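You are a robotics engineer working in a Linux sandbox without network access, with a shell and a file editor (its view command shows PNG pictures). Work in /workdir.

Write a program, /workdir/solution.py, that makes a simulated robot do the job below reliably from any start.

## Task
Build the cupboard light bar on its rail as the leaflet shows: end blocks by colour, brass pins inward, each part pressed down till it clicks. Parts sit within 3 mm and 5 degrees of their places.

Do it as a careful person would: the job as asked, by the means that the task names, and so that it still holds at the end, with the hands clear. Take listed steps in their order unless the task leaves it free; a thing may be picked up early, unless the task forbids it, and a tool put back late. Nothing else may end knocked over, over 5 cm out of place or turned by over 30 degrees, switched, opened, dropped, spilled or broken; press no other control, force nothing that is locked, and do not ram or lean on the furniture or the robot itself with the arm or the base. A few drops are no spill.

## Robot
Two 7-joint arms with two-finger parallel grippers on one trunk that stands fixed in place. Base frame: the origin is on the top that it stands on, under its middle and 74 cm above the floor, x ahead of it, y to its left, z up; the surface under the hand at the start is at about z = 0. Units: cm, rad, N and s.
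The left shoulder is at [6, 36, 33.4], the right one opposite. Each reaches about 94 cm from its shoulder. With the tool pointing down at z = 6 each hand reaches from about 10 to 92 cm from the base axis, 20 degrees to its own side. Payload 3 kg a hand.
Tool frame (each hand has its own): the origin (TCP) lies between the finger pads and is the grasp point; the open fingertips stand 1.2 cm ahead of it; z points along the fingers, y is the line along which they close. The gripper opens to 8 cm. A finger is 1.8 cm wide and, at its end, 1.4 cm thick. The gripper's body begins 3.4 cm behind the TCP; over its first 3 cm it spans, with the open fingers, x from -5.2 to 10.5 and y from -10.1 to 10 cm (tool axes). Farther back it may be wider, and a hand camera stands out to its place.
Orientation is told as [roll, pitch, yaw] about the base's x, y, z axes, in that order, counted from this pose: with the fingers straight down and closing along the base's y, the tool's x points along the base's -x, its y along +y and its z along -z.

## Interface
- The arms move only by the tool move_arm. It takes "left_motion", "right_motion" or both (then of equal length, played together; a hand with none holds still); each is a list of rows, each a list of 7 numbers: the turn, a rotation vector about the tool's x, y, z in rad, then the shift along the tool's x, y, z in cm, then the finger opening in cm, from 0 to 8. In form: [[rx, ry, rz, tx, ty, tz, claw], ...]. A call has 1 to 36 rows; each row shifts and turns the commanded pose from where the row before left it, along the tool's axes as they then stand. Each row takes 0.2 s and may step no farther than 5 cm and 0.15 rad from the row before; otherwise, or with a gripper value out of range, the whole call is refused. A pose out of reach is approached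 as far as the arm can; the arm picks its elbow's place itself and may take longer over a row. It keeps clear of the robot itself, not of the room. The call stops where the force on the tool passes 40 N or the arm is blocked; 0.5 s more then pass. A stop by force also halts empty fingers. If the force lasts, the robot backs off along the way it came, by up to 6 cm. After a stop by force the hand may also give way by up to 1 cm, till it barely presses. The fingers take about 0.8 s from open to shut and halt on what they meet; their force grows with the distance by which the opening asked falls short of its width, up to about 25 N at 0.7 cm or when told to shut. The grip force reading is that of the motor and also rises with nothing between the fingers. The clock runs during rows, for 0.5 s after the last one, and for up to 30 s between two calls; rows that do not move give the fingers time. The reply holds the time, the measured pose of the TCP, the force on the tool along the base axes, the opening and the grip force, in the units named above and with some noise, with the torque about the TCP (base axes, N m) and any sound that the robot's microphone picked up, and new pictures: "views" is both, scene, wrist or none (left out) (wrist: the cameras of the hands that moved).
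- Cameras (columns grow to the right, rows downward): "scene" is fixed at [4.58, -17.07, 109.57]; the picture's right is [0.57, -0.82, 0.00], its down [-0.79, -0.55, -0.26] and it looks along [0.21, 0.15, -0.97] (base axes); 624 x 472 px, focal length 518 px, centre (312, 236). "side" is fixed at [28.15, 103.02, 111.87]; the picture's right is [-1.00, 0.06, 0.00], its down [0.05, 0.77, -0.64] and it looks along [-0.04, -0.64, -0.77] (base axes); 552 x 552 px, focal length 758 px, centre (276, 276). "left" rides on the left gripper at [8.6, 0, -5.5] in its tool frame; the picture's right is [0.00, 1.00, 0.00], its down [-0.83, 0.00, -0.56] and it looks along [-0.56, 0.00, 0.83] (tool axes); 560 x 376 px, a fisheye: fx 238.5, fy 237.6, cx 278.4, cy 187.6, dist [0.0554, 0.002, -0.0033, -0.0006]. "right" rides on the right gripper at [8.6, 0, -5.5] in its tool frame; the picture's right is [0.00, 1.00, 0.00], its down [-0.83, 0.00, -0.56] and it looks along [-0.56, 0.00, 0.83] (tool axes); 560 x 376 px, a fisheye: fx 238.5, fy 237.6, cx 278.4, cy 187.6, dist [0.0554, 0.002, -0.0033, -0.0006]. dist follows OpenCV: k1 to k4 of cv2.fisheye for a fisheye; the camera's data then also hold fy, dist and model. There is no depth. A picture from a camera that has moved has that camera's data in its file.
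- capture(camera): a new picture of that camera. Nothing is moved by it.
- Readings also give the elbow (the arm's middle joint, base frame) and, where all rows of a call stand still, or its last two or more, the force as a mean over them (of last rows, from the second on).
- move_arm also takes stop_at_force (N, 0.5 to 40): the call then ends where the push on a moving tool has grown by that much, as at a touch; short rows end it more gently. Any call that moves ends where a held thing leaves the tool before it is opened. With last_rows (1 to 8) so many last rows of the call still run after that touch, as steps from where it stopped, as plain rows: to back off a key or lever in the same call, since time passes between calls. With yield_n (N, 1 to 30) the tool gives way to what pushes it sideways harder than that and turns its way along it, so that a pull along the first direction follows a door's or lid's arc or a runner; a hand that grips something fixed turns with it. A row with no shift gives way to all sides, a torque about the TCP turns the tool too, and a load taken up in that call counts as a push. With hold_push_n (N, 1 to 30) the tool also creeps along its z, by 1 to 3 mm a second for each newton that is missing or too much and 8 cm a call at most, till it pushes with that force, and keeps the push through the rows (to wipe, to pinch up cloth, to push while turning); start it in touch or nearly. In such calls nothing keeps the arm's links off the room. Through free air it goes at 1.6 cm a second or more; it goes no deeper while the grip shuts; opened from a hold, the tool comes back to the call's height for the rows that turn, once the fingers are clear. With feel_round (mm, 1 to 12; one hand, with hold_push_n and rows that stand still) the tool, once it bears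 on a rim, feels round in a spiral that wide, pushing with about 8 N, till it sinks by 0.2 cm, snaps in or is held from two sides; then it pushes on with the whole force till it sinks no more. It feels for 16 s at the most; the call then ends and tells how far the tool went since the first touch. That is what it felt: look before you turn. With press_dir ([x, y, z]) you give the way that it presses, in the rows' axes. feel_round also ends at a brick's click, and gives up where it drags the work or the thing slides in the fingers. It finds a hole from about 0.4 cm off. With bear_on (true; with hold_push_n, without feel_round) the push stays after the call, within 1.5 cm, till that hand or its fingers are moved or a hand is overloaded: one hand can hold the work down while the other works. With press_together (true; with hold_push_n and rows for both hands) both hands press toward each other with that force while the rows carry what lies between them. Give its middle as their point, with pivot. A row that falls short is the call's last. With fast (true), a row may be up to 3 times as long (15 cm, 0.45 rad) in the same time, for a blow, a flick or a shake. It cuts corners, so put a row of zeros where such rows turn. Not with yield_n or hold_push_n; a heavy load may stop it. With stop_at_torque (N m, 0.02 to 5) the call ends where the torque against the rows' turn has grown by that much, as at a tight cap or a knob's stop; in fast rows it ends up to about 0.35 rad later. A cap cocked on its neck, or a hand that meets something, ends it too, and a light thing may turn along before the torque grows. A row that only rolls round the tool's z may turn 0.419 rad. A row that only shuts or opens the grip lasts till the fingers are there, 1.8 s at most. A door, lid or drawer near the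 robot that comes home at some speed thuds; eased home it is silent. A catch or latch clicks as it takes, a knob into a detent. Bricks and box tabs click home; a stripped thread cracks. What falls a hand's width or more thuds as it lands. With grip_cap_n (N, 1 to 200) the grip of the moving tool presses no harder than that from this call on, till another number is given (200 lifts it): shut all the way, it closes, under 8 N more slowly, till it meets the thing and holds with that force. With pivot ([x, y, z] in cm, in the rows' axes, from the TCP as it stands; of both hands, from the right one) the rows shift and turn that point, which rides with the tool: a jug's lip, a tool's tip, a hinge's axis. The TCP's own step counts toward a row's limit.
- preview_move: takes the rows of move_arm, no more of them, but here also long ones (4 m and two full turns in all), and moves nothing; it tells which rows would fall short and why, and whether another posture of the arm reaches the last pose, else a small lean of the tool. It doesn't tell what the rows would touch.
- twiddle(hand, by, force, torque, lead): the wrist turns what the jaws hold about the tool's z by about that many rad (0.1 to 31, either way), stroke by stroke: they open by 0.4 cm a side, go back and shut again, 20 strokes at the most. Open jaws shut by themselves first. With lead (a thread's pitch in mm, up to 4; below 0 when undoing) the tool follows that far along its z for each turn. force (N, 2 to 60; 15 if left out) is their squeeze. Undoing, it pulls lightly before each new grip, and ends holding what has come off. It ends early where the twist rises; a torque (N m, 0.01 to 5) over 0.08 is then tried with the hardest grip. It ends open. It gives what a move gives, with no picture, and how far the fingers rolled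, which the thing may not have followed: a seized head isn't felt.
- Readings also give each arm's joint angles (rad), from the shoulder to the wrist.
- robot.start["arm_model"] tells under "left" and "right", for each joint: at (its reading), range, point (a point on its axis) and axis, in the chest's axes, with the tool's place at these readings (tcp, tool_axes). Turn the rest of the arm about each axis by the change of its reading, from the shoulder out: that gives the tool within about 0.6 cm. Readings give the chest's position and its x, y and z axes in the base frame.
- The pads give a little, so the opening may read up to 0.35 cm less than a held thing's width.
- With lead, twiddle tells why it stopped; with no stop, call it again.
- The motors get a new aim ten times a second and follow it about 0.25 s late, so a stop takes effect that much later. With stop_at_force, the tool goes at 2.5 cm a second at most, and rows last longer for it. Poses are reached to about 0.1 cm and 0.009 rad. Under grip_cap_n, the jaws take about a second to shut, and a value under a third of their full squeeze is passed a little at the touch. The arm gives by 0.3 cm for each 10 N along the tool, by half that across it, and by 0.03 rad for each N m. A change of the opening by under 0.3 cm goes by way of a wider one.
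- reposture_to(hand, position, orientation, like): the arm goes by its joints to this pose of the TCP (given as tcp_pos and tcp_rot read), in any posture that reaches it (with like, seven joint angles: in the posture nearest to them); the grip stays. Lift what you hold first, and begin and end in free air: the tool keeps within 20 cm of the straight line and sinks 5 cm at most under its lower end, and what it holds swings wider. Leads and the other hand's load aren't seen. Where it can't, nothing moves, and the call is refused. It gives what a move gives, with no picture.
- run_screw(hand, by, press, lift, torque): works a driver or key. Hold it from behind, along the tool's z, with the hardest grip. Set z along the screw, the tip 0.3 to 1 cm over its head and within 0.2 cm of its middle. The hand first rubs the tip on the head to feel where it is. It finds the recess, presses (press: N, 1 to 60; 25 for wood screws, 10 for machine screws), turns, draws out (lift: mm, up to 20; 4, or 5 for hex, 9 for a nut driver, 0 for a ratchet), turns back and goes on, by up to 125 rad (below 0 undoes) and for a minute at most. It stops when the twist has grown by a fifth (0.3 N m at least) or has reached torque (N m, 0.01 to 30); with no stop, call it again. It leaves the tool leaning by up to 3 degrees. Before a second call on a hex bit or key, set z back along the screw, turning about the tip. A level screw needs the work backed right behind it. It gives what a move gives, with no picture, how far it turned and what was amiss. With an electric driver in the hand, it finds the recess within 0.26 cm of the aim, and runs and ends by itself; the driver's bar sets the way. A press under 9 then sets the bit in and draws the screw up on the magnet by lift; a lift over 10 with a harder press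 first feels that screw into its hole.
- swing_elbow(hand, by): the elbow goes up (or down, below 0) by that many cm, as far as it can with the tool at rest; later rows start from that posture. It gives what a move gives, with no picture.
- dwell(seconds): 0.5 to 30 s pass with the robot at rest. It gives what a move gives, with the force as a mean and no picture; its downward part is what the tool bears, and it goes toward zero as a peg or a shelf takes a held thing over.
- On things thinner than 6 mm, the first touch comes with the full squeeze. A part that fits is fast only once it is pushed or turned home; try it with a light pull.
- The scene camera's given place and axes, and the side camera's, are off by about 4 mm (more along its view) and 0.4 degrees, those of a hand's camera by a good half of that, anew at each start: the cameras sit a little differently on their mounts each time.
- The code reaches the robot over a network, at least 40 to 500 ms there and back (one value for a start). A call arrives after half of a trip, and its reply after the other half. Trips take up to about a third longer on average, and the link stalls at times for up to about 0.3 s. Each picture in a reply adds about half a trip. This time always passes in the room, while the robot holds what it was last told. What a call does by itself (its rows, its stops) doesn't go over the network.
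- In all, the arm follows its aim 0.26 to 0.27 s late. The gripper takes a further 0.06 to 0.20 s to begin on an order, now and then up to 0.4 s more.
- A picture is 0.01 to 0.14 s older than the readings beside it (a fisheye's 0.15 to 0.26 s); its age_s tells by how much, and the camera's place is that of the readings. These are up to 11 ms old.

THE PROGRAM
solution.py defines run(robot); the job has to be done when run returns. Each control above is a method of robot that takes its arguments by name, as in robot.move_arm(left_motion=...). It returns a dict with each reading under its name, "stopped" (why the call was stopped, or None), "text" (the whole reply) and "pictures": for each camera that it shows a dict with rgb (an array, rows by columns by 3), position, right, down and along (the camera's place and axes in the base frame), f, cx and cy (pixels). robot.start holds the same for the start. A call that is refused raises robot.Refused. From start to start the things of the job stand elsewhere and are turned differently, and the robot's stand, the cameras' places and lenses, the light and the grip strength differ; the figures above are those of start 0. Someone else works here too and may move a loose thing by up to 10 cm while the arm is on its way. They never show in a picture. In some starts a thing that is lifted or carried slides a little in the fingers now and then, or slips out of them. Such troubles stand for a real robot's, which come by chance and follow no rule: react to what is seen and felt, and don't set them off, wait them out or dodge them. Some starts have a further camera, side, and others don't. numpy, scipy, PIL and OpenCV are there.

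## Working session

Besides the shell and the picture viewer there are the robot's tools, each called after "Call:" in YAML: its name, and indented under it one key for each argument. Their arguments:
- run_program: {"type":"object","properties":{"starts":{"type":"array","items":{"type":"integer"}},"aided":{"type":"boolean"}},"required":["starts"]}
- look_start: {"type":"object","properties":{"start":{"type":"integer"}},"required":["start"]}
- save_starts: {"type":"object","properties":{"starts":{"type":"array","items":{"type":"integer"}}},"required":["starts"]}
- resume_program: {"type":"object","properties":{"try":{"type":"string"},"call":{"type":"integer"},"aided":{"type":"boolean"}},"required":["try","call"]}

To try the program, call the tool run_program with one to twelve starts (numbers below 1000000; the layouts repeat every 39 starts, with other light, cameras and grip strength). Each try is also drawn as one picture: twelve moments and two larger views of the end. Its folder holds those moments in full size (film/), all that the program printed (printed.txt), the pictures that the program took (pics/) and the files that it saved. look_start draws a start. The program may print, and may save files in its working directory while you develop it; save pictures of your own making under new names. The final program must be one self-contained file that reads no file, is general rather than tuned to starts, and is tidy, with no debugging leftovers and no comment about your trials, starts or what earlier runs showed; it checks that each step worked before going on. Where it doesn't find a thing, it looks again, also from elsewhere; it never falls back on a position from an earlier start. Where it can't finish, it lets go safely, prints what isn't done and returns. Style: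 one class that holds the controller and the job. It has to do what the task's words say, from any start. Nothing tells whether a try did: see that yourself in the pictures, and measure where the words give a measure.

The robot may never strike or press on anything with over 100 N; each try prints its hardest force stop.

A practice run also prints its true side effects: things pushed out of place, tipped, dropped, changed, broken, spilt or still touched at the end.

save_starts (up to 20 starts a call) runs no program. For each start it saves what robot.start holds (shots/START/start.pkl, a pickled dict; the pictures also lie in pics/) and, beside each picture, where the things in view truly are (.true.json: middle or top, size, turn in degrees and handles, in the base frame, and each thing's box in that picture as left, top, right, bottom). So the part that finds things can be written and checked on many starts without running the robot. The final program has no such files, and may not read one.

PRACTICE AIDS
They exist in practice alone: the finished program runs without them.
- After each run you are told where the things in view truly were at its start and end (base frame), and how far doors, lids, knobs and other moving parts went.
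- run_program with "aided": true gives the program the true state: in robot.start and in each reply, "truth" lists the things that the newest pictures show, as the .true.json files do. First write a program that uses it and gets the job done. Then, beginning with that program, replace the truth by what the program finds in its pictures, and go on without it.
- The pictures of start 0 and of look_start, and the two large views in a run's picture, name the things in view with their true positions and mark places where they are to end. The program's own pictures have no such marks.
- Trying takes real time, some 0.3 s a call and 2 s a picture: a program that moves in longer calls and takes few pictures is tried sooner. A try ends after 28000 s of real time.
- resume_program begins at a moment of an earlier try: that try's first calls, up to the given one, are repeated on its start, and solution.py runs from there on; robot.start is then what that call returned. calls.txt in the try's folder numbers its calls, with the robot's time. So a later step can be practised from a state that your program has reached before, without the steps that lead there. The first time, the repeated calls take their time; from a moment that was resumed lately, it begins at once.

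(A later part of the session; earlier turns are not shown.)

```bash
cd /workdir; cat dev/sight.py
```

```text
from motion import *
#--
SIZE = {'lamp': (4.95, 1.4, 1.4), 'power block': (2.05, 1.4, 1.4), 'sensor block': (2.05, 1.4, 1.4),
        'link': (1.4, 0.9, 1.4), 'cover': (3.45, 1.8, 2.3), 'rail': (25.25, 2.2, 1.2)}
PLACES = {'lamp': [(u, 0.5, 0) for u in (-15, -5, 5, 15)], 'power block': [(-22.05, 0.5, 0)],
          'sensor block': [(22.05, 0.5, np.pi)], 'link': [(u, 1.9, 0) for u in (-20, -10, 0, 10, 20)],
          'cover': [(u, 0.5, 0) for u in (-15, -5, 5, 15)]}
TINT = {'bright': (.58, .58, .58), 'dark': (-.58, -.58, -.58), 'orange': (.7, 0, -.7), 'red': (.8, -.4, -.4),
        'blue': (-.7, 0, .7), 'any': (0, 0, 0)}
TABLE, ORANGE, RED, BLUE, DARK, WHITE = range(6)
OUTLINE, CREASE, PRINT = range(3)
FLAT = (3, 3, 1e-3, 1e-4, 1e-4, 0.3)
BEVEL = 0.03
LEAFLET_SLOPE = 1.65


def ramp(value, low, high):
    return np.clip((value - low) / (high - low), 0, 1)


def box_edges(low, high, tint, mode, step=0.2):
    """Sample points on a box's edges; each row: point, tangent, the two faces' normals, tint, mode."""
    rows, unit, ends = [], np.eye(3), (low, high)
    for axis, a, b in product(range(2 if mode == PRINT else 3), (0, 1), (1,) if mode == PRINT else (0, 1)):
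        i, j = np.delete(range(3), axis)
        count = max(1, int((high[axis] - low[axis] - 0.4) / step + 1.01))
        for along in (low[axis] + high[axis]) / 2 + (np.arange(count) - (count - 1) / 2) * step:
            point = unit[axis] * along + unit[i] * ends[a][i] + unit[j] * ends[b][j]
            rows.append([*point, *unit[axis], *unit[j] * (2 * b - 1), *unit[i] * (2 * a - 1), *TINT[tint], mode])
    return np.array(rows)


def shape_of(kind):
    """The edges by which a thing is fitted to a picture, and the boxes that it fills."""
    length, width, height = np.subtract(SIZE[kind], BEVEL)
    body = ((-length, -width, BEVEL), (length, width, height))
    pin = lambda x: ((x - 0.25, -0.25, 1.4), (x + 0.25, 0.25, 2.15))
    if kind == 'lamp':
        edges = [box_edges(*body, 'dark', OUTLINE, 0.35), box_edges((-3.375, -0.92, 0), (3.375, 0.92, 1.42), 'bright', PRINT)]
        edges += [box_edges((x - 0.255, -0.255, 0), (x + 0.255, 0.255, 1.45), 'orange', PRINT) for x in np.arange(-2, 3) * 1.3]
        return np.vstack(edges), [body, pin(-4.25), pin(4.25)]
    if kind == 'link':
        return box_edges(*body, 'orange', CREASE, 0.12), [body]
    if kind == 'cover':
        edges = box_edges(*body, 'any', CREASE)
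        return edges[(edges[:, 4] == 0) | (edges[:, 2] > 1)], [body]
    if kind != 'rail':
        edges = box_edges(*body, 'red' if kind == 'power block' else 'blue', CREASE)
        return edges, [body, pin(1.35), ((-1.75, -0.75, 1.4), (-0.25, 0.75, 2.25))]
    edges = box_edges((-24.7, -2.18, 0), (24.7, 2.18, 0.85), 'bright', OUTLINE, 0.5)
    edges, boxes = [edges[edges[:, 3] == 1]], [((-24.7, y - 0.14, 0), (24.7, y + 0.14, 0.85)) for y in (-2.04, 2.04)]
    for end, tint in ((-1, 'red'), (1, 'blue')):
        boxes.append(((end * 24.97 - 0.25, -width, BEVEL), (end * 24.97 + 0.25, width, height)))
        cap = box_edges(*boxes[-1], tint, OUTLINE)
        edges += [cap[abs(cap[:, 0]) > 24.8], box_edges((end * 22.39 - 2.19, -1.68, 0), (end * 22.39 + 2.19, 1.68, 0.51), tint, PRINT)]
    return np.vstack(edges), boxes


def hidden(eye, points, solids):
    """Which points lie behind one of the boxes, as seen from the eye."""
    out = np.zeros(len(points), bool)
    for frame, boxes in solids:
        origin = (eye - frame[:3, 3]) @ frame[:3, :3]
        rays = (points - eye) @ frame[:3, :3] + 1e-9
        low, high = (np.swapaxes(boxes, 0, 1)[:, :, None] - origin) / rays
        enter, leave = np.minimum(low, high).max(-1), np.maximum(low, high).min(-1)
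        out |= ((enter < leave) & (leave > 0) & ((1 - enter) * np.linalg.norm(rays, axis=1) > 0.15)).any(0)
    return out


class Sight(Motion):
    def __init__(self, robot):
        super().__init__(robot)
        self.shapes = {kind: shape_of(kind) for kind in SIZE}
        self.mounts = {camera: np.eye(4) for camera in ('scene',) + HANDS}
        self.table_hues = {camera: [] for camera in self.mounts}
        self.rail = None
        self.loose = []
        self.seated = []

    def look(self, camera):
        return self.view_of(camera, self.robot.capture(camera=camera)['pictures'][camera])

    def view_of(self, camera, picture):
        frame = np.eye(4)
        frame[:3] = np.transpose([picture[key] for key in ('right', 'down', 'along', 'position')])
        lens = (lambda angle: angle * np.polyval([*picture['dist'][::-1], 1], angle * angle)) if picture.get('model') == 'fisheye' else np.tan
        view = SimpleNamespace(camera=camera, frame=frame, rgb=picture['rgb'].astype(np.float32), lens=lens,
                               focal=np.array([picture['f'], picture.get('fy', picture['f'])]), centre=np.array([picture['cx'], picture['cy']]))
        height, width = view.rgb.shape[:2]
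        pixels = np.dstack(np.meshgrid(np.arange(1.5, width, 4), np.arange(1.5, height, 4)))
        flat = (pixels.reshape(-1, 2) - view.centre) / view.focal
        radius = np.linalg.norm(flat, axis=1)
        angle = np.interp(radius, lens(np.linspace(0, 1.5, 300)), np.linspace(0, 1.5, 300))
        rays = np.c_[flat * (np.sin(angle) / radius)[:, None], np.cos(angle)] @ frame[:3, :3].T
        blocked = self.robot_in_view(camera, frame[:3, 3], rays) | (camera in HANDS) & (radius * view.focal[0] > width / 2 - 14)
        view.free = cv2.resize(1 - blocked.reshape(pixels.shape[:2]).astype(np.float32), (width, height))
        ground = frame[0, 3] - rays[:, 0] * frame[2, 3] / np.minimum(rays[:, 2], -1e-3)
        view.colours = self.colours(view, (~blocked & (rays[:, 2] < -0.6) & (ground > 0) & (ground < 52)).reshape(pixels.shape[:2]))
        return view

    def robot_in_view(self, camera, eye, rays):
        balls = [(0, 0, z, 5) for z in range(2, 45, 4)]
        solids = []
        for hand in HANDS:
            centres, radii = self.arm_balls(self.forward(hand, self.joints(hand)[None])[1])
            balls += [(*centre, radius + 1.5) for centre, radius in zip(centres[0], radii)]
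            balls += [(*self.arms[hand].points[0, :2], z, 9) for z in range(5, 42, 6)]
            half = self.reply[hand + '_opening'] / 2
            boxes = [((-3, -10.5, -11), (3, 10.5, -3.2))] + [((-4.5, -4.5, -30), (4.5, 4.5, -11)), ((-5, -2, -9), (11, 2, -4))] * (hand != camera)
            for side in (-1, 1):
                for (x, y0, z0), (y1, z1) in (((1.0, -0.05, -1.2), (1.4, 1.3)), ((1.2, 0.3, -3.6), (2.8, -0.7))):
                    y0, y1 = sorted((side * (half + y0), side * (half + y1)))
                    boxes.append(((-x, y0, z0), (x, y1, z1)))
            solids.append((self.tool(hand), boxes))
        balls = np.array(balls)
        offsets = balls[:, :3] - eye
        tangents = np.sqrt(np.maximum((offsets ** 2).sum(1) - balls[:, 3] ** 2, 1))
        outside = np.linalg.norm(offsets, axis=1) > balls[:, 3]
        return (rays @ offsets.T > tangents)[:, outside].any(1) | hidden(eye, eye + 200 * rays, solids)

    def colours(self, view, bench):
        """Per pixel, how well it matches each colour class, judged against the table's own colour."""
        rgb = cv2.GaussianBlur(view.rgb, (0, 0), 0.7) + 3
        coarse = cv2.resize(rgb, bench.shape[::-1], interpolation=cv2.INTER_AREA)
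        blueness, light = np.log(coarse[..., 2] / coarse[..., 0]), np.log(coarse.mean(2))
        hues = self.table_hues[view.camera]
        if bench.sum() > 300 and view.frame[2, 3] > 25:
            hue = np.percentile(blueness[bench], 70, method='nearest')
            for _ in range(5):
                hue = blueness[bench & (abs(blueness - hue) < 0.03)].mean()
            hues.append(hue)
        table = abs(blueness - np.median(hues or [0.04])) < 0.035
        table = table & bench if (table & bench).sum() > 50 else table | (table.sum() < 50)
        table &= abs(light - np.percentile(light[table], 50, method='nearest')) < 0.35
        level = np.median(light[table])
        weight = table.astype(np.float32)
        local = level + cv2.GaussianBlur((light - level) * weight, (0, 0), 9) / (cv2.GaussianBlur(weight, (0, 0), 9) + 0.02)
        tone = np.median(coarse[table] / coarse[table].mean(1, keepdims=True), 0)
        red, green, blue = np.moveaxis(rgb / tone / np.exp(cv2.resize(local, rgb.shape[1::-1]))[..., None], -1, 0)
        light, warmth = np.log((red + green + blue) / 3), np.log(red / blue)
        hue = (green - blue) / np.maximum(red - blue, 0.05)
        smooth = cv2.GaussianBlur(warmth, (0, 0), 1.0)
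        vivid, dull = ramp(warmth, 0.35, 0.75), ramp(abs(warmth), 0.5, 0.3)
        return np.dstack([
            ramp(smooth, 0.06, 0.03) * ramp(smooth, -0.16, -0.1) * ramp(light, -0.6, -0.4) * ramp(light, 0.3, 0.2),
            vivid * ramp(hue, 0.2, 0.3) * ramp(hue, 0.54, 0.47), vivid * ramp(hue, 0.27, 0.17) * ramp(light, -1.4, -1.1),
            ramp(warmth, -0.35, -0.6) * ramp(light, -1.3, -1.0), dull * ramp(light, -0.4, -0.7),
            dull * ramp(light, 0.08, 0.24) * ramp(smooth, 0.02, 0.05), np.ones_like(light)]).astype(np.float32) * view.free[..., None]

    def camera_frame(self, view):
        return view.frame @ self.mounts[view.camera]

    def project(self, view, points):
        frame = self.camera_frame(view)
        x, y, z = (frame[:3, :3].T @ (points - frame[:3, 3]).reshape(-1, 3).T)
        radius = np.sqrt(x * x + y * y) + 1e-9
        scale = view.lens(np.minimum(np.arctan2(radius, z), 1.5)) / radius
        return (view.centre + view.focal * np.c_[x * scale, y * scale]).reshape(points.shape[:-1] + (2,))

    @staticmethod
    def sample(image, pixels):
        pixels = pixels.astype(np.float32)
        return cv2.remap(image, pixels[..., 0], pixels[..., 1], cv2.INTER_LINEAR)

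    def top_view(self, views, grid, height):
        """The colour classes on a level plane, averaged over the views; the last channel tells what was seen at all."""
        points = np.dstack([grid, np.full(grid.shape[:2], height)])
        total = 0
        for view in views:
            rays = view.frame[:3, 3] - points
            weight = (rays[..., 2] / np.linalg.norm(rays, axis=2)) ** 4 + 1e-3
            total = total + self.sample(view.colours, self.project(view, points)) * weight[..., None].astype(np.float32)
        return total / (total[..., -1:] + 1e-4)

    @staticmethod
    def match(layers, limit, step):
        """Peaks of a template made of nested rectangles; each layer: map, weight, outer and inner half sizes."""
        reach = int(max(np.hypot(*layer[2]) for layer in layers) / step) + 1
        x, y = np.meshgrid(*[np.arange(-reach, reach + 1) * step] * 2, indexing='ij')
        turns, scores = np.radians(np.arange(0, 180, 10)), []
        for turn in turns:
            u, v = abs(x * np.cos(turn) + y * np.sin(turn)), abs(y * np.cos(turn) - x * np.sin(turn))
            score = 0
            for image, weight, *sizes in layers:
                outer, inner = (ramp(np.minimum(a - u, b - v), -step / 2, step / 2) * (a > 0) for a, b in sizes)
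                score = score + weight * cv2.filter2D(image, -1, (outer - inner) / (outer - inner).sum(), borderType=cv2.BORDER_CONSTANT)
            scores.append(score)
        best = np.max(scores, 0)
        peaks = np.argwhere((best > limit) & (best == ndimage.maximum_filter(best, int(2.5 / step))))
        return sorted(((best[i, j], i, j, turns[np.argmax([s[i, j] for s in scores])]) for i, j in peaks), reverse=True)[:8]

    def candidates(self, views, low, high):
        """Likely poses of things that lie flat in this rectangle of the table, best first."""
        step = 0.25
        grid = np.dstack(np.meshgrid(np.arange(low[0], high[0], step), np.arange(low[1], high[1], step), indexing='ij'))
        foot, top, roof = (self.top_view(views, grid, height) for height in (0.2, 1.35, 2.3))
        found = []
        for kind in PLACES:
            half, none = np.array(SIZE[kind][:2]), (0, 0)
            if kind == 'lamp':
                shade = top[..., DARK] - top[..., WHITE]
                layers = [(shade, 0.7, half, (3.5, 1.0)), (shade, -0.4, (3.3, 0.8), none), (np.minimum(foot, top)[..., DARK], -0.5, half + 0.7, half)]
            else:
                colour = {'link': ORANGE, 'power block': RED, 'sensor block': BLUE, 'cover': WHITE}[kind]
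                image = roof[..., WHITE] if kind == 'cover' else np.minimum(foot, top)[..., colour].copy()
                layers = [(image, 1.3 if 'block' in kind else 1, half, none), (image, -1, half + 0.7, half)]
            layers.append((np.maximum(foot, roof)[..., TABLE], 0.4, half + 1.6, half + 0.6))
            found += [SimpleNamespace(kind=kind, pose=pose(*grid[i, j], yaw=turn), score=score) for score, i, j, turn in self.match(layers, 0.6, step)]
        return found

    def find_pin(self, block, views):
        """Turns a block's frame so that its x points at the brass pin, away from the black knob."""
        spots = apply(block.pose, np.array([[(end + dx, dy, 1.8) for dx, dy in product((-0.3, 0, 0.3), repeat=2)] for end in (1, -1)]))
        vote = 0
        for view in views:
            pixels = self.project(view, spots)
            ahead, behind = self.sample(view.rgb, pixels).max(2).mean(1)
            vote += self.sample(view.free, pixels).min() * (ahead - behind) / np.sum((view.frame[:3, 3] - block.pose[:3, 3]) ** 2) ** 2
        block.pose = block.pose @ pose(yaw=np.pi * (vote < 0))

    def find_parts(self, views, low, high, calibrate=()):
        """The parts that lie flat on the table within this rectangle, the surest first."""
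        parts = [part for part in self.candidates(views, low, high) if self.box_gap(self.rail, part.pose[:3, 3]) > 0.1]
        self.fit(parts + [self.rail] * bool(calibrate), views, (0.6, 0.4, 0.25, 0.15, 0.1), calibrate=calibrate)
        print([(p.kind[:3],round(float(p.score),2),round(float(p.support),2)) for p in parts if p.support<.68])
        parts = sorted((part for part in parts if part.support > 0.52), key=lambda part: -part.support - part.score)
        for part in parts:
            if 'block' in part.kind:
                self.find_pin(part, views)
        return parts

    def model(self, thing):
        """Edges and boxes of a thing; the rail's include the parts that sit on it."""
        edges, boxes = self.shapes[thing.kind]
        for part in self.seated if thing.kind == 'rail' else ():
            more, solids = self.shapes[part.kind]
            more = more.copy()
            more[:, :3] = apply(part.place, more[:, :3])
            more[:, 3:12] = (more[:, 3:12].reshape(-1, 3) @ part.place[:3, :3].T).reshape(-1, 9)
            edges, boxes = np.vstack([edges, more]), boxes + list(np.sort(apply(part.place, np.array(solids)), 1))
        return edges, boxes

    def edges(self, view, frame, edges, solids, reach):
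        """Finds a model's edges in a picture: points, the pixel miss across each, its gradient in space, and a weight."""
        camera = self.camera_frame(view)
        points = apply(frame, edges[:, :3])
        toward = (camera[:3, 3] - points) @ frame[:3, :3]
        distance = np.linalg.norm(toward, axis=1)
        first, second = (edges[:, 6:9] * toward).sum(1) > 0, (edges[:, 9:12] * toward).sum(1) > 0
        outline = np.where(edges[:, 15] == PRINT, first, first != second)
        pixels = self.project(view, points)
        keep = (outline | first & (edges[:, 15] == CREASE)) & (self.sample(view.free, pixels[None])[0] > 0.99)
        keep &= (pixels > 4).all(1) & (pixels < np.subtract(view.free.shape[::-1], 5)).all(1) & (distance < view.focal[0] / 4)
        keep[keep] = ~hidden(camera[:3, 3], points[keep], solids)
        if keep.sum() < 4:
            return None
        edges, points, pixels, distance, first, outline = (a[keep] for a in (edges, points, pixels, distance, first, outline))
        slope = np.stack([self.project(view, points + 0.01 * axis) - pixels for axis in np.eye(3)], -1) / 0.01
        along = np.einsum('nij,nj->ni', slope, edges[:, 3:6] @ frame[:3, :3].T)
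        along /= np.linalg.norm(along, axis=1, keepdims=True) + 1e-9
        across = along[:, ::-1] * (1, -1)
        inward = -np.where(first[:, None], edges[:, 9:12], edges[:, 6:9]) @ frame[:3, :3].T
        across *= np.sign(np.einsum('ni,nij,nj->n', across, slope, inward) + 1e-12)[:, None]
        span = np.clip(reach * view.focal[0] / distance, 1.6, 16)[:, None]
        offsets = np.arange(-np.ceil(span.max()) - 2, np.ceil(span.max()) + 2.1, 0.5)
        line = pixels[:, None] + offsets[:, None] * across[:, None]
        profile = np.mean([self.sample(view.rgb, line + shift * along[:, None]) for shift in (-1, 0, 1)], 0)
        change = ndimage.gaussian_filter1d(profile, 1.3, axis=1, order=1, mode='nearest') * 2
        tint = edges[:, None, 12:15] * outline[:, None, None]
        strength = np.where(tint.any(2), (change * tint).sum(2), np.linalg.norm(change, axis=2))
        peak = (strength == ndimage.maximum_filter1d(strength, 3)) & (abs(offsets) <= span) & (strength > 2)
        score = peak * strength * np.exp(-(offsets / span) ** 2)
        index = np.clip(score.argmax(1), 1, len(offsets) - 2)
        before, middle, after = (strength[np.arange(len(index)), index + k] for k in (-1, 0, 1))
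        miss = offsets[index] + np.clip(0.25 * (before - after) / np.minimum(before - 2 * middle + after, -1e-6), -0.5, 0.5)
        weight = peak.any(1) * ramp(middle, 0, 12) * np.where(outline, 1, 0.6)
        return points, miss, np.einsum('ni,nij->nj', across, slope), weight

    def fit(self, things, views, reaches=(0.6, 0.3, 0.15, 0.1), freedom=None, calibrate=()):
        """Moves things (and the named cameras' mounts) till their edges match the pictures; sets support and spread."""
        models = [self.model(thing) for thing in things]
        origins = [thing.pose for thing in things] + [self.mounts[camera] for camera in calibrate]
        prior = np.concatenate(list(freedom or [FLAT] * len(things)) + [(0.3, 0.3, 0.5, 0.007, 0.007, 0.007)] * len(calibrate))
        prior, state = np.diag((0.5 / prior) ** 2), np.zeros(len(prior))
        for reach in reaches:
            solids = [(thing.pose, boxes) for thing, (_, boxes) in zip(things, models)]
            parts = [(np.zeros((0, len(state))), [], [], [])]
            for view, (index, thing) in product(views, enumerate(things)):
                found = self.edges(view, thing.pose, models[index][0], solids if len(things) < 4 else solids[index:index + 1], reach)
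                if found:
                    points, miss, gradient, weight = found
                    rows = np.zeros((len(points), len(origins), 6))
                    movers = [(index, thing.pose, 1)]
                    if view.camera in calibrate:
                        movers.append((len(things) + calibrate.index(view.camera), self.camera_frame(view), -1))
                    for slot, frame, sign in movers:
                        rows[:, slot] = sign * np.hstack([gradient @ frame[:3, :3], np.cross(points - frame[:3, 3], gradient) @ frame[:3, :3]])
                    parts.append((rows.reshape(len(points), -1), miss, weight, np.full(len(points), index)))
            rows, miss, weight, owner = (np.concatenate(column) for column in zip(*parts))
            left = miss
            for scale in (3, 1.5, 0.7, 0.4, 0.4)[0 if reach > 0.2 else 2:]:
                weighted = rows.T * weight ** 2 / (1 + (left / scale) ** 2)
                change = np.linalg.solve(weighted @ rows + prior, weighted @ miss - prior @ state)
                left = miss - rows @ change
            state += change
            moved = [origin @ pose(*shift) for origin, shift in zip(origins, state.reshape(-1, 6))]
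            self.mounts.update(zip(calibrate, moved[len(things):]))
            for thing, frame in zip(things, moved):
                thing.pose = frame
        spread = 0.5 * np.sqrt(np.diag(np.linalg.inv(weighted @ rows + prior))).reshape(-1, 6)
        for index, thing in enumerate(things):
            own = owner == index
            thing.support = ((abs(left) < 0.8) & (weight > 0.15))[own].sum() / max(own.sum(), 20)
            thing.spread = spread[index]

    def find_rail(self, views):
        """The rail, known by its red and its blue end; None if these views don't show it."""
        step = 0.4
        grid = np.dstack(np.meshgrid(np.arange(0, 70, step), np.arange(-90, 120, step), indexing='ij'))
        top = self.top_view(views, grid, 0.6)
        ends = []
        for colour in (RED, BLUE):
            image = cv2.GaussianBlur(top[..., colour], (0, 0), 1.2 / step)
            peaks = (image > 0.2) & (image == ndimage.maximum_filter(image, 9))
            ends.append(grid[peaks][np.argsort(-image[peaks])[:6]])
        rails = []
        for red, blue in product(*ends):
            if abs(np.linalg.norm(blue - red) - 45.3) < 2:
                rails.append(SimpleNamespace(kind='rail', pose=pose(*(red + blue) / 2, yaw=np.arctan2(*(blue - red)[::-1]))))
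                self.fit(rails[-1:], views, (1.0, 0.6, 0.3))
        return max((rail for rail in rails if rail.support > 0.3), key=lambda rail: rail.support, default=None)

    def table_seen(self, views, points):
        """For each point, whether some view sees the bare table through it."""
        seen = np.zeros(len(points), bool)
        for view in views:
            open_ = np.flatnonzero(~seen & (points[:, 2] < view.frame[2, 3] - 3))
            pixels = np.rint(self.project(view, points[open_])).astype(int)
            table = np.pad(cv2.erode(view.colours[..., TABLE], np.ones((2, 2))) > 0.6, 1)
            seen[open_] = table[tuple(np.clip(pixels[:, ::-1] + 1, 0, np.subtract(table.shape, 1)).T)]
        return seen

    def find_wall(self, views):
        """The wall stands where the table that is seen ends."""
        grid = np.stack(np.meshgrid(np.arange(0, 100, 0.5), np.arange(-60, 100, 1.), [0.], indexing='ij'), -1)
        counts = self.table_seen(views, grid.reshape(-1, 3)).reshape(grid.shape[:2]).sum(1)
        self.wall = 0.5 * np.argmax(np.r_[np.ones(90), counts[90:] >= 6, 0] == 0)

    def map_room(self, views):
        """Carves away all space through which the table was seen; what is left may be occupied."""
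        self.corner = np.array([0, self.rail.pose[1, 3] - 70, CELL])
        shape = (int(self.wall / CELL) + 4, int(140 / CELL), int(CLUTTER_HEIGHT / CELL))
        self.cells = self.corner + CELL * np.moveaxis(np.indices(shape, np.float32), 0, -1)
        ground = self.cells[:, :, 0]
        allowed = (self.body_gap(ground) > 3) & (ground[..., 0] > 3)
        for thing in [self.rail] + self.loose:
            allowed &= self.box_gap(thing, ground) > 1.3
        solid = np.zeros(shape, bool)
        for level in range(shape[2]):
            solid[allowed, level] = ~self.table_seen(views, self.cells[allowed, level])
            solid[..., level] = ndimage.binary_opening(solid[..., level], np.ones((2, 2)))
            allowed = solid[..., level].copy()
            if level % 3:
                allowed[1:] |= solid[:-1, :, level]
        self.solid = solid = solid & ~self.over_leaflet(solid[..., 0])
        self.room = (ndimage.distance_transform_edt(~solid) * CELL - CELL / 2).astype(np.float32)

    def over_leaflet(self, ground):
        """The cells above the leaning leaflet, which no view can carve; it is known by its long straight foot."""
        x, y = self.cells[:, 0, 0, 0], self.cells[0, :, 0, 1]
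        deep = ndimage.uniform_filter1d(ground.astype(float), int(7 / CELL), axis=0, origin=-int(3.5 / CELL))
        deep = ground & (deep > 0.75) & (x > self.rail.pose[0, 3] + 5)[:, None]
        front = x[deep.argmax(0)]
        rows = deep.any(0) & (front < self.wall - 10) & (abs(y - self.rail.pose[1, 3]) < 36)
        lines = np.array(list(product(np.arange(-0.3, 0.3, 0.01), np.arange(20, 70, 0.5))))
        hits = rows & (abs(lines[:, :1] * (y - y.mean()) + lines[:, 1:] - front) < 0.6)
        rows = hits[hits.sum(1).argmax()]
        if rows.sum() * CELL < 25:
            return np.zeros(self.cells.shape[:3], bool)
        line = np.polyfit(y[rows], front[rows], 1)
        print('  leaflet', y[rows][[0, -1]], np.polyval(line, y[rows][[0, -1]]), rows.sum()*CELL)
        depth = self.cells[..., 0] - np.polyval(line, self.cells[..., 1])
        return (abs(self.cells[..., 1] - np.median(y[rows])) < 25) & (depth > -1) & (self.cells[..., 2] > LEAFLET_SLOPE * (depth + 0.6))

    def box_gap(self, thing, points):
        length, width, height = SIZE[thing.kind]
        height = {'rail': 3.3 if self.seated else 1.2, 'link': 1.4}.get(thing.kind, 2.3)
        local = (points - thing.pose[:3, 3]) @ thing.pose[:3, :3] - (0, 0, height / 2)
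        outside = abs(local) - (length, width, height / 2)
        return np.linalg.norm(np.maximum(outside, 0), axis=-1) + np.minimum(outside.max(-1), 0)
```

```bash
cd /workdir; cat dev/util.py dev/h_survey.py dev/tsight.py; ls runs/005_start4 | head -80
```

```text
import numpy as np, cv2, pickle, json
from PIL import Image
def load(f):
    if f.endswith('.pkl'): return pickle.load(open(f,'rb'))['pic']
    d=json.load(open(f[:-4]+'.json')); d['rgb']=np.array(Image.open(f).convert('RGB')); return d
def project(c,P):
    P=np.asarray(P,float); d=P-np.asarray(c['position'])
    x=d@np.asarray(c['right']); y=d@np.asarray(c['down']); z=d@np.asarray(c['along'])
    if c.get('model')=='fisheye':
        r=np.hypot(x,y)+1e-12; th=np.arctan2(r,z); k=c['dist']; t2=th*th
        td=th*(1+t2*(k[0]+t2*(k[1]+t2*(k[2]+t2*k[3]))))
        return np.stack([c['cx']+c['f']*td*x/r,c['cy']+c['fy']*td*y/r],-1)
    return np.stack([c['cx']+c['f']*x/z,c['cy']+c['f']*y/z],-1)
def ray(c,uv):
    uv=np.asarray(uv,float)
    x=(uv[...,0]-c['cx'])/c['f']; y=(uv[...,1]-c['cy'])/c.get('fy',c['f']); z=np.ones_like(x)
    if c.get('model')=='fisheye':
        td=np.hypot(x,y)+1e-12; th=td.copy(); k=c['dist']
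        for _ in range(10):
            t2=th*th; th=td/(1+t2*(k[0]+t2*(k[1]+t2*(k[2]+t2*k[3]))))
        x,y,z=np.sin(th)*x/td,np.sin(th)*y/td,np.cos(th)
    return x[...,None]*np.asarray(c['right'])+y[...,None]*np.asarray(c['down'])+z[...,None]*np.asarray(c['along'])
def onz(c,uv,z):
    r=ray(c,uv); p=np.asarray(c['position']); return p+r*((z-p[2])/r[...,2])[...,None]
def plane(c,o,ex,ey,w,h,res):
    u=(np.arange(int(w/res))+.5)*res-w/2; v=(np.arange(int(h/res))+.5)*res-h/2
    P=np.asarray(o,float)+u[None,:,None]*np.asarray(ex,float)+v[:,None,None]*np.asarray(ey,float)
    uv=project(c,P).astype(np.float32)
    return cv2.remap(c['rgb'],uv[...,0],uv[...,1],cv2.INTER_CUBIC)
def sheet(ims,cols,name,gain=1.0):
    h=max(i.shape[0] for i in ims); w=max(i.shape[1] for i in ims)
    W=np.zeros((h*((len(ims)+cols-1)//cols),w*cols,3),np.uint8)
    for j,i in enumerate(ims):
        if i.ndim==2: i=np.dstack([i]*3)
        W[(j//cols)*h:(j//cols)*h+i.shape[0],(j%cols)*w:(j%cols)*w+i.shape[1]]=np.clip(i*gain,0,255)
    Image.fromarray(W).save(name)
def grid(im,w,h,res,step=1.0):
    im=im.copy()
    for u in np.arange(-int(w/2/step),int(w/2/step)+1)*step:
        x=int(round((u+w/2)/res-.5)); cv2.line(im,(x,0),(x,10),(0,255,0),1); cv2.putText(im,'%g'%u,(x+2,22),0,0.4,(0,255,0))
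        for v in np.arange(-int(h/2/step),int(h/2/step)+1)*step:
            y=int(round((v+h/2)/res-.5)); cv2.circle(im,(x,y),1,(0,255,0),-1)
    return im
def top(c,x,y,z,yaw,w,h,res=0.02,g=True):
    a=np.radians(yaw); ex=[np.cos(a),np.sin(a),0]; ey=[np.sin(a),-np.cos(a),0]
    im=plane(c,[x,y,z],ex,ey,w,h,res)
    return grid(im,w,h,res) if g else im
import glob
def start(s): return pickle.load(open(f'/workdir/shots/{s}/start.pkl','rb'))
def truth(s):
    th={}
    for f in glob.glob(f'/workdir/shots/{s}/pics/*.true.json'):
        for t in json.load(open(f))['things']: th[(t['name'],tuple(t['centre']))]=t
    return list(th.values())
def survey(n):
    f=sorted(glob.glob(f'/workdir/runs/*_start{n}/survey.pkl'))[-1]; d=pickle.load(open(f,'rb'))
    for v in d['views']: v['pic']['rgb']=cv2.imdecode(v['pic']['rgb'],1)
    return d


def run(robot):
    import pickle
    m = Motion(robot)
    rail = [t for t in robot.start['truth'] if t['name'] == 'light rail'][0]
    cx, cy = rail['centre'][:2]
    m.wall = 100
    rows = {h: m.rows(h, [raised(m.aim[h], 44 - m.aim[h][2, 3])], 1e9) for h in HANDS}
    m.reply = robot.move_arm(**{h + '_motion': [[0, 0, 0, *(np.array(rows[h][0][3:6]) / 5).tolist(), 8]] * 5 for h in HANDS}, views='none')
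    m.aim = {h: m.tool(h) for h in HANDS}
    for h in HANDS:
        m.park(h)
    m.wall = cx + 40
    out = []
    def snap(cam):
        pic = robot.capture(camera=cam)['pictures'][cam]
        pic = dict(pic, rgb=cv2.imencode('.png', pic['rgb'])[1])
        out.append(dict(cam=cam, pic=pic, read={k: v for k, v in m.reply.items() if k not in ('pictures', 'text', 'truth')}))
    for cam in ('scene', 'left', 'right'):
        snap(cam)
    spots = [(dx, dy, f if f is not None else -np.sign(dy) * np.pi / 2) for dx, f, ys in ((-10, 0, (36, 12, -12, -34)), (6, None, (40, 14, -14, -38)), (24, np.pi, (34, 0, -32))) for dy in ys]
    plans = [m.vantage((cx + dx, cy + dy, 36), f) for dx, dy, f in spots]
    for h in HANDS:
        for p in plans:
            if p and p[0] == h:
                ok = m.travel(*p)
                if not ok: print('FAILED', m.reply['text'][-200:], p[1].round(2), m.joints(h))
                m.move(h, [], rest=1)
                snap(h)
    pickle.dump(dict(start={k: v for k, v in robot.start.items() if k != 'pictures'}, views=out), open('survey.pkl', 'wb'))
import sys,time; sys.path.insert(0,'/workdir/dev')
from sight import *; import util
np.set_printoptions(suppress=True,precision=3,linewidth=150)
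KIND={'light rail':'rail','lamp module':'lamp','power block':'power block','sensor block':'sensor block','link piece':'link','opal cover':'cover'}
def setup(n,cls):
    d=util.survey(n); m=cls(SimpleNamespace(start=d['start'])); V=[]
    for v in d['views']: m.reply=v['read']; V.append(m.view_of(v['cam'],v['pic']))
    return m,V
def cmp(n,t):
    T=[x for x in util.truth(n) if KIND[x['name']]==t.kind]; x=min(T,key=lambda x:np.hypot(*(t.pose[:2,3]-x['centre'][:2])))
    a=np.degrees(heading(t.pose))-x['yaw']+180*(t.kind=='sensor block'); P=360 if 'block' in t.kind or t.kind=='rail' else 180
    return np.r_[t.pose[:2,3]-x['centre'][:2],(a+P/2)%P-P/2].round(2)
if __name__=='__main__':
  ims=[]
  for n in map(int,sys.argv[1:]):
    t0=time.time(); m,V=setup(n,Sight); t1=time.time()
    r=m.find_rail(V[:3]); print(n,'rail',r and (cmp(n,r),r.support)); t2=time.time()
    m.rail=r; m.find_wall(V[:3]); w0=m.wall
    m.fit([r],V,(1,.6,.3),calibrate=('scene',))
    c=r.pose[:2,3]; C=m.find_parts(V,(0,c[1]-50),(m.wall,c[1]+50),('scene',)+HANDS); t3=time.time()
    t4=time.time()
    E=np.array([cmp(n,t) for t in C]); bad=(np.hypot(E[:,0],E[:,1])>.25)|(abs(E[:,2])>5)
    for t,e,b in zip(C,E,bad):
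        if b: print('  BAD %12s %.2f sup %.2f'%(t.kind,t.score,t.support),e,t.pose[:2,3])
    G=[t for t,b in zip(C,bad) if not b]; print('  good',len(G),'min score %.2f sup %.2f'%(min(t.score for t in G),min(t.support for t in G)),'err',E[~bad].mean(0),E[~bad].std(0))
    m.loose=G; m.find_wall(V); m.map_room(V); t5=time.time()
    print('  wall',w0,m.wall,np.diff([t0,t1,t2,t3,t4,t5]).round(1))
    H=(m.solid*np.arange(1,m.solid.shape[2]+1)).max(2)*CELL
    im=cv2.applyColorMap(np.uint8(H/30*255),cv2.COLORMAP_TURBO)[...,::-1].copy(); im[H==0]=60
    for t in G+[r]: im[m.box_gap(t,m.cells[:,:,0])<0]=255
    ims.append(cv2.resize(im[::-1,::-1],None,fx=3,fy=3,interpolation=0))
  util.sheet(ims,2,'a.png')
calls.txt
film
film.png
lamp1after.pkl
lamp1hover.pkl
lamp1pre.pkl
lamp2after.pkl
lamp2hover.pkl
lamp2pre.pkl
lamp3after.pkl
lamp3hover.pkl
lamp3pre.pkl
lamp4after.pkl
lamp4hover.pkl
lamp4pre.pkl
link10after.pkl
link10hover.pkl
link10pre.pkl
link11after.pkl
link11hover.pkl
link11pre.pkl
link7after.pkl
link7hover.pkl
link7pre.pkl
link8after.pkl
link8hover.pkl
link8pre.pkl
link9after.pkl
link9hover.pkl
link9pre.pkl
opal12after.pkl
opal12hover.pkl
opal12pre.pkl
opal13after.pkl
opal13hover.pkl
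opal13pre.pkl
opal14after.pkl
opal14hover.pkl
opal14pre.pkl
opal15after.pkl
opal15hover.pkl
opal15pre.pkl
pics
power5after.pkl
power5hover.pkl
power5pre.pkl
printed.txt
sensor6after.pkl
sensor6hover.pkl
sensor6pre.pkl
solution.py
```

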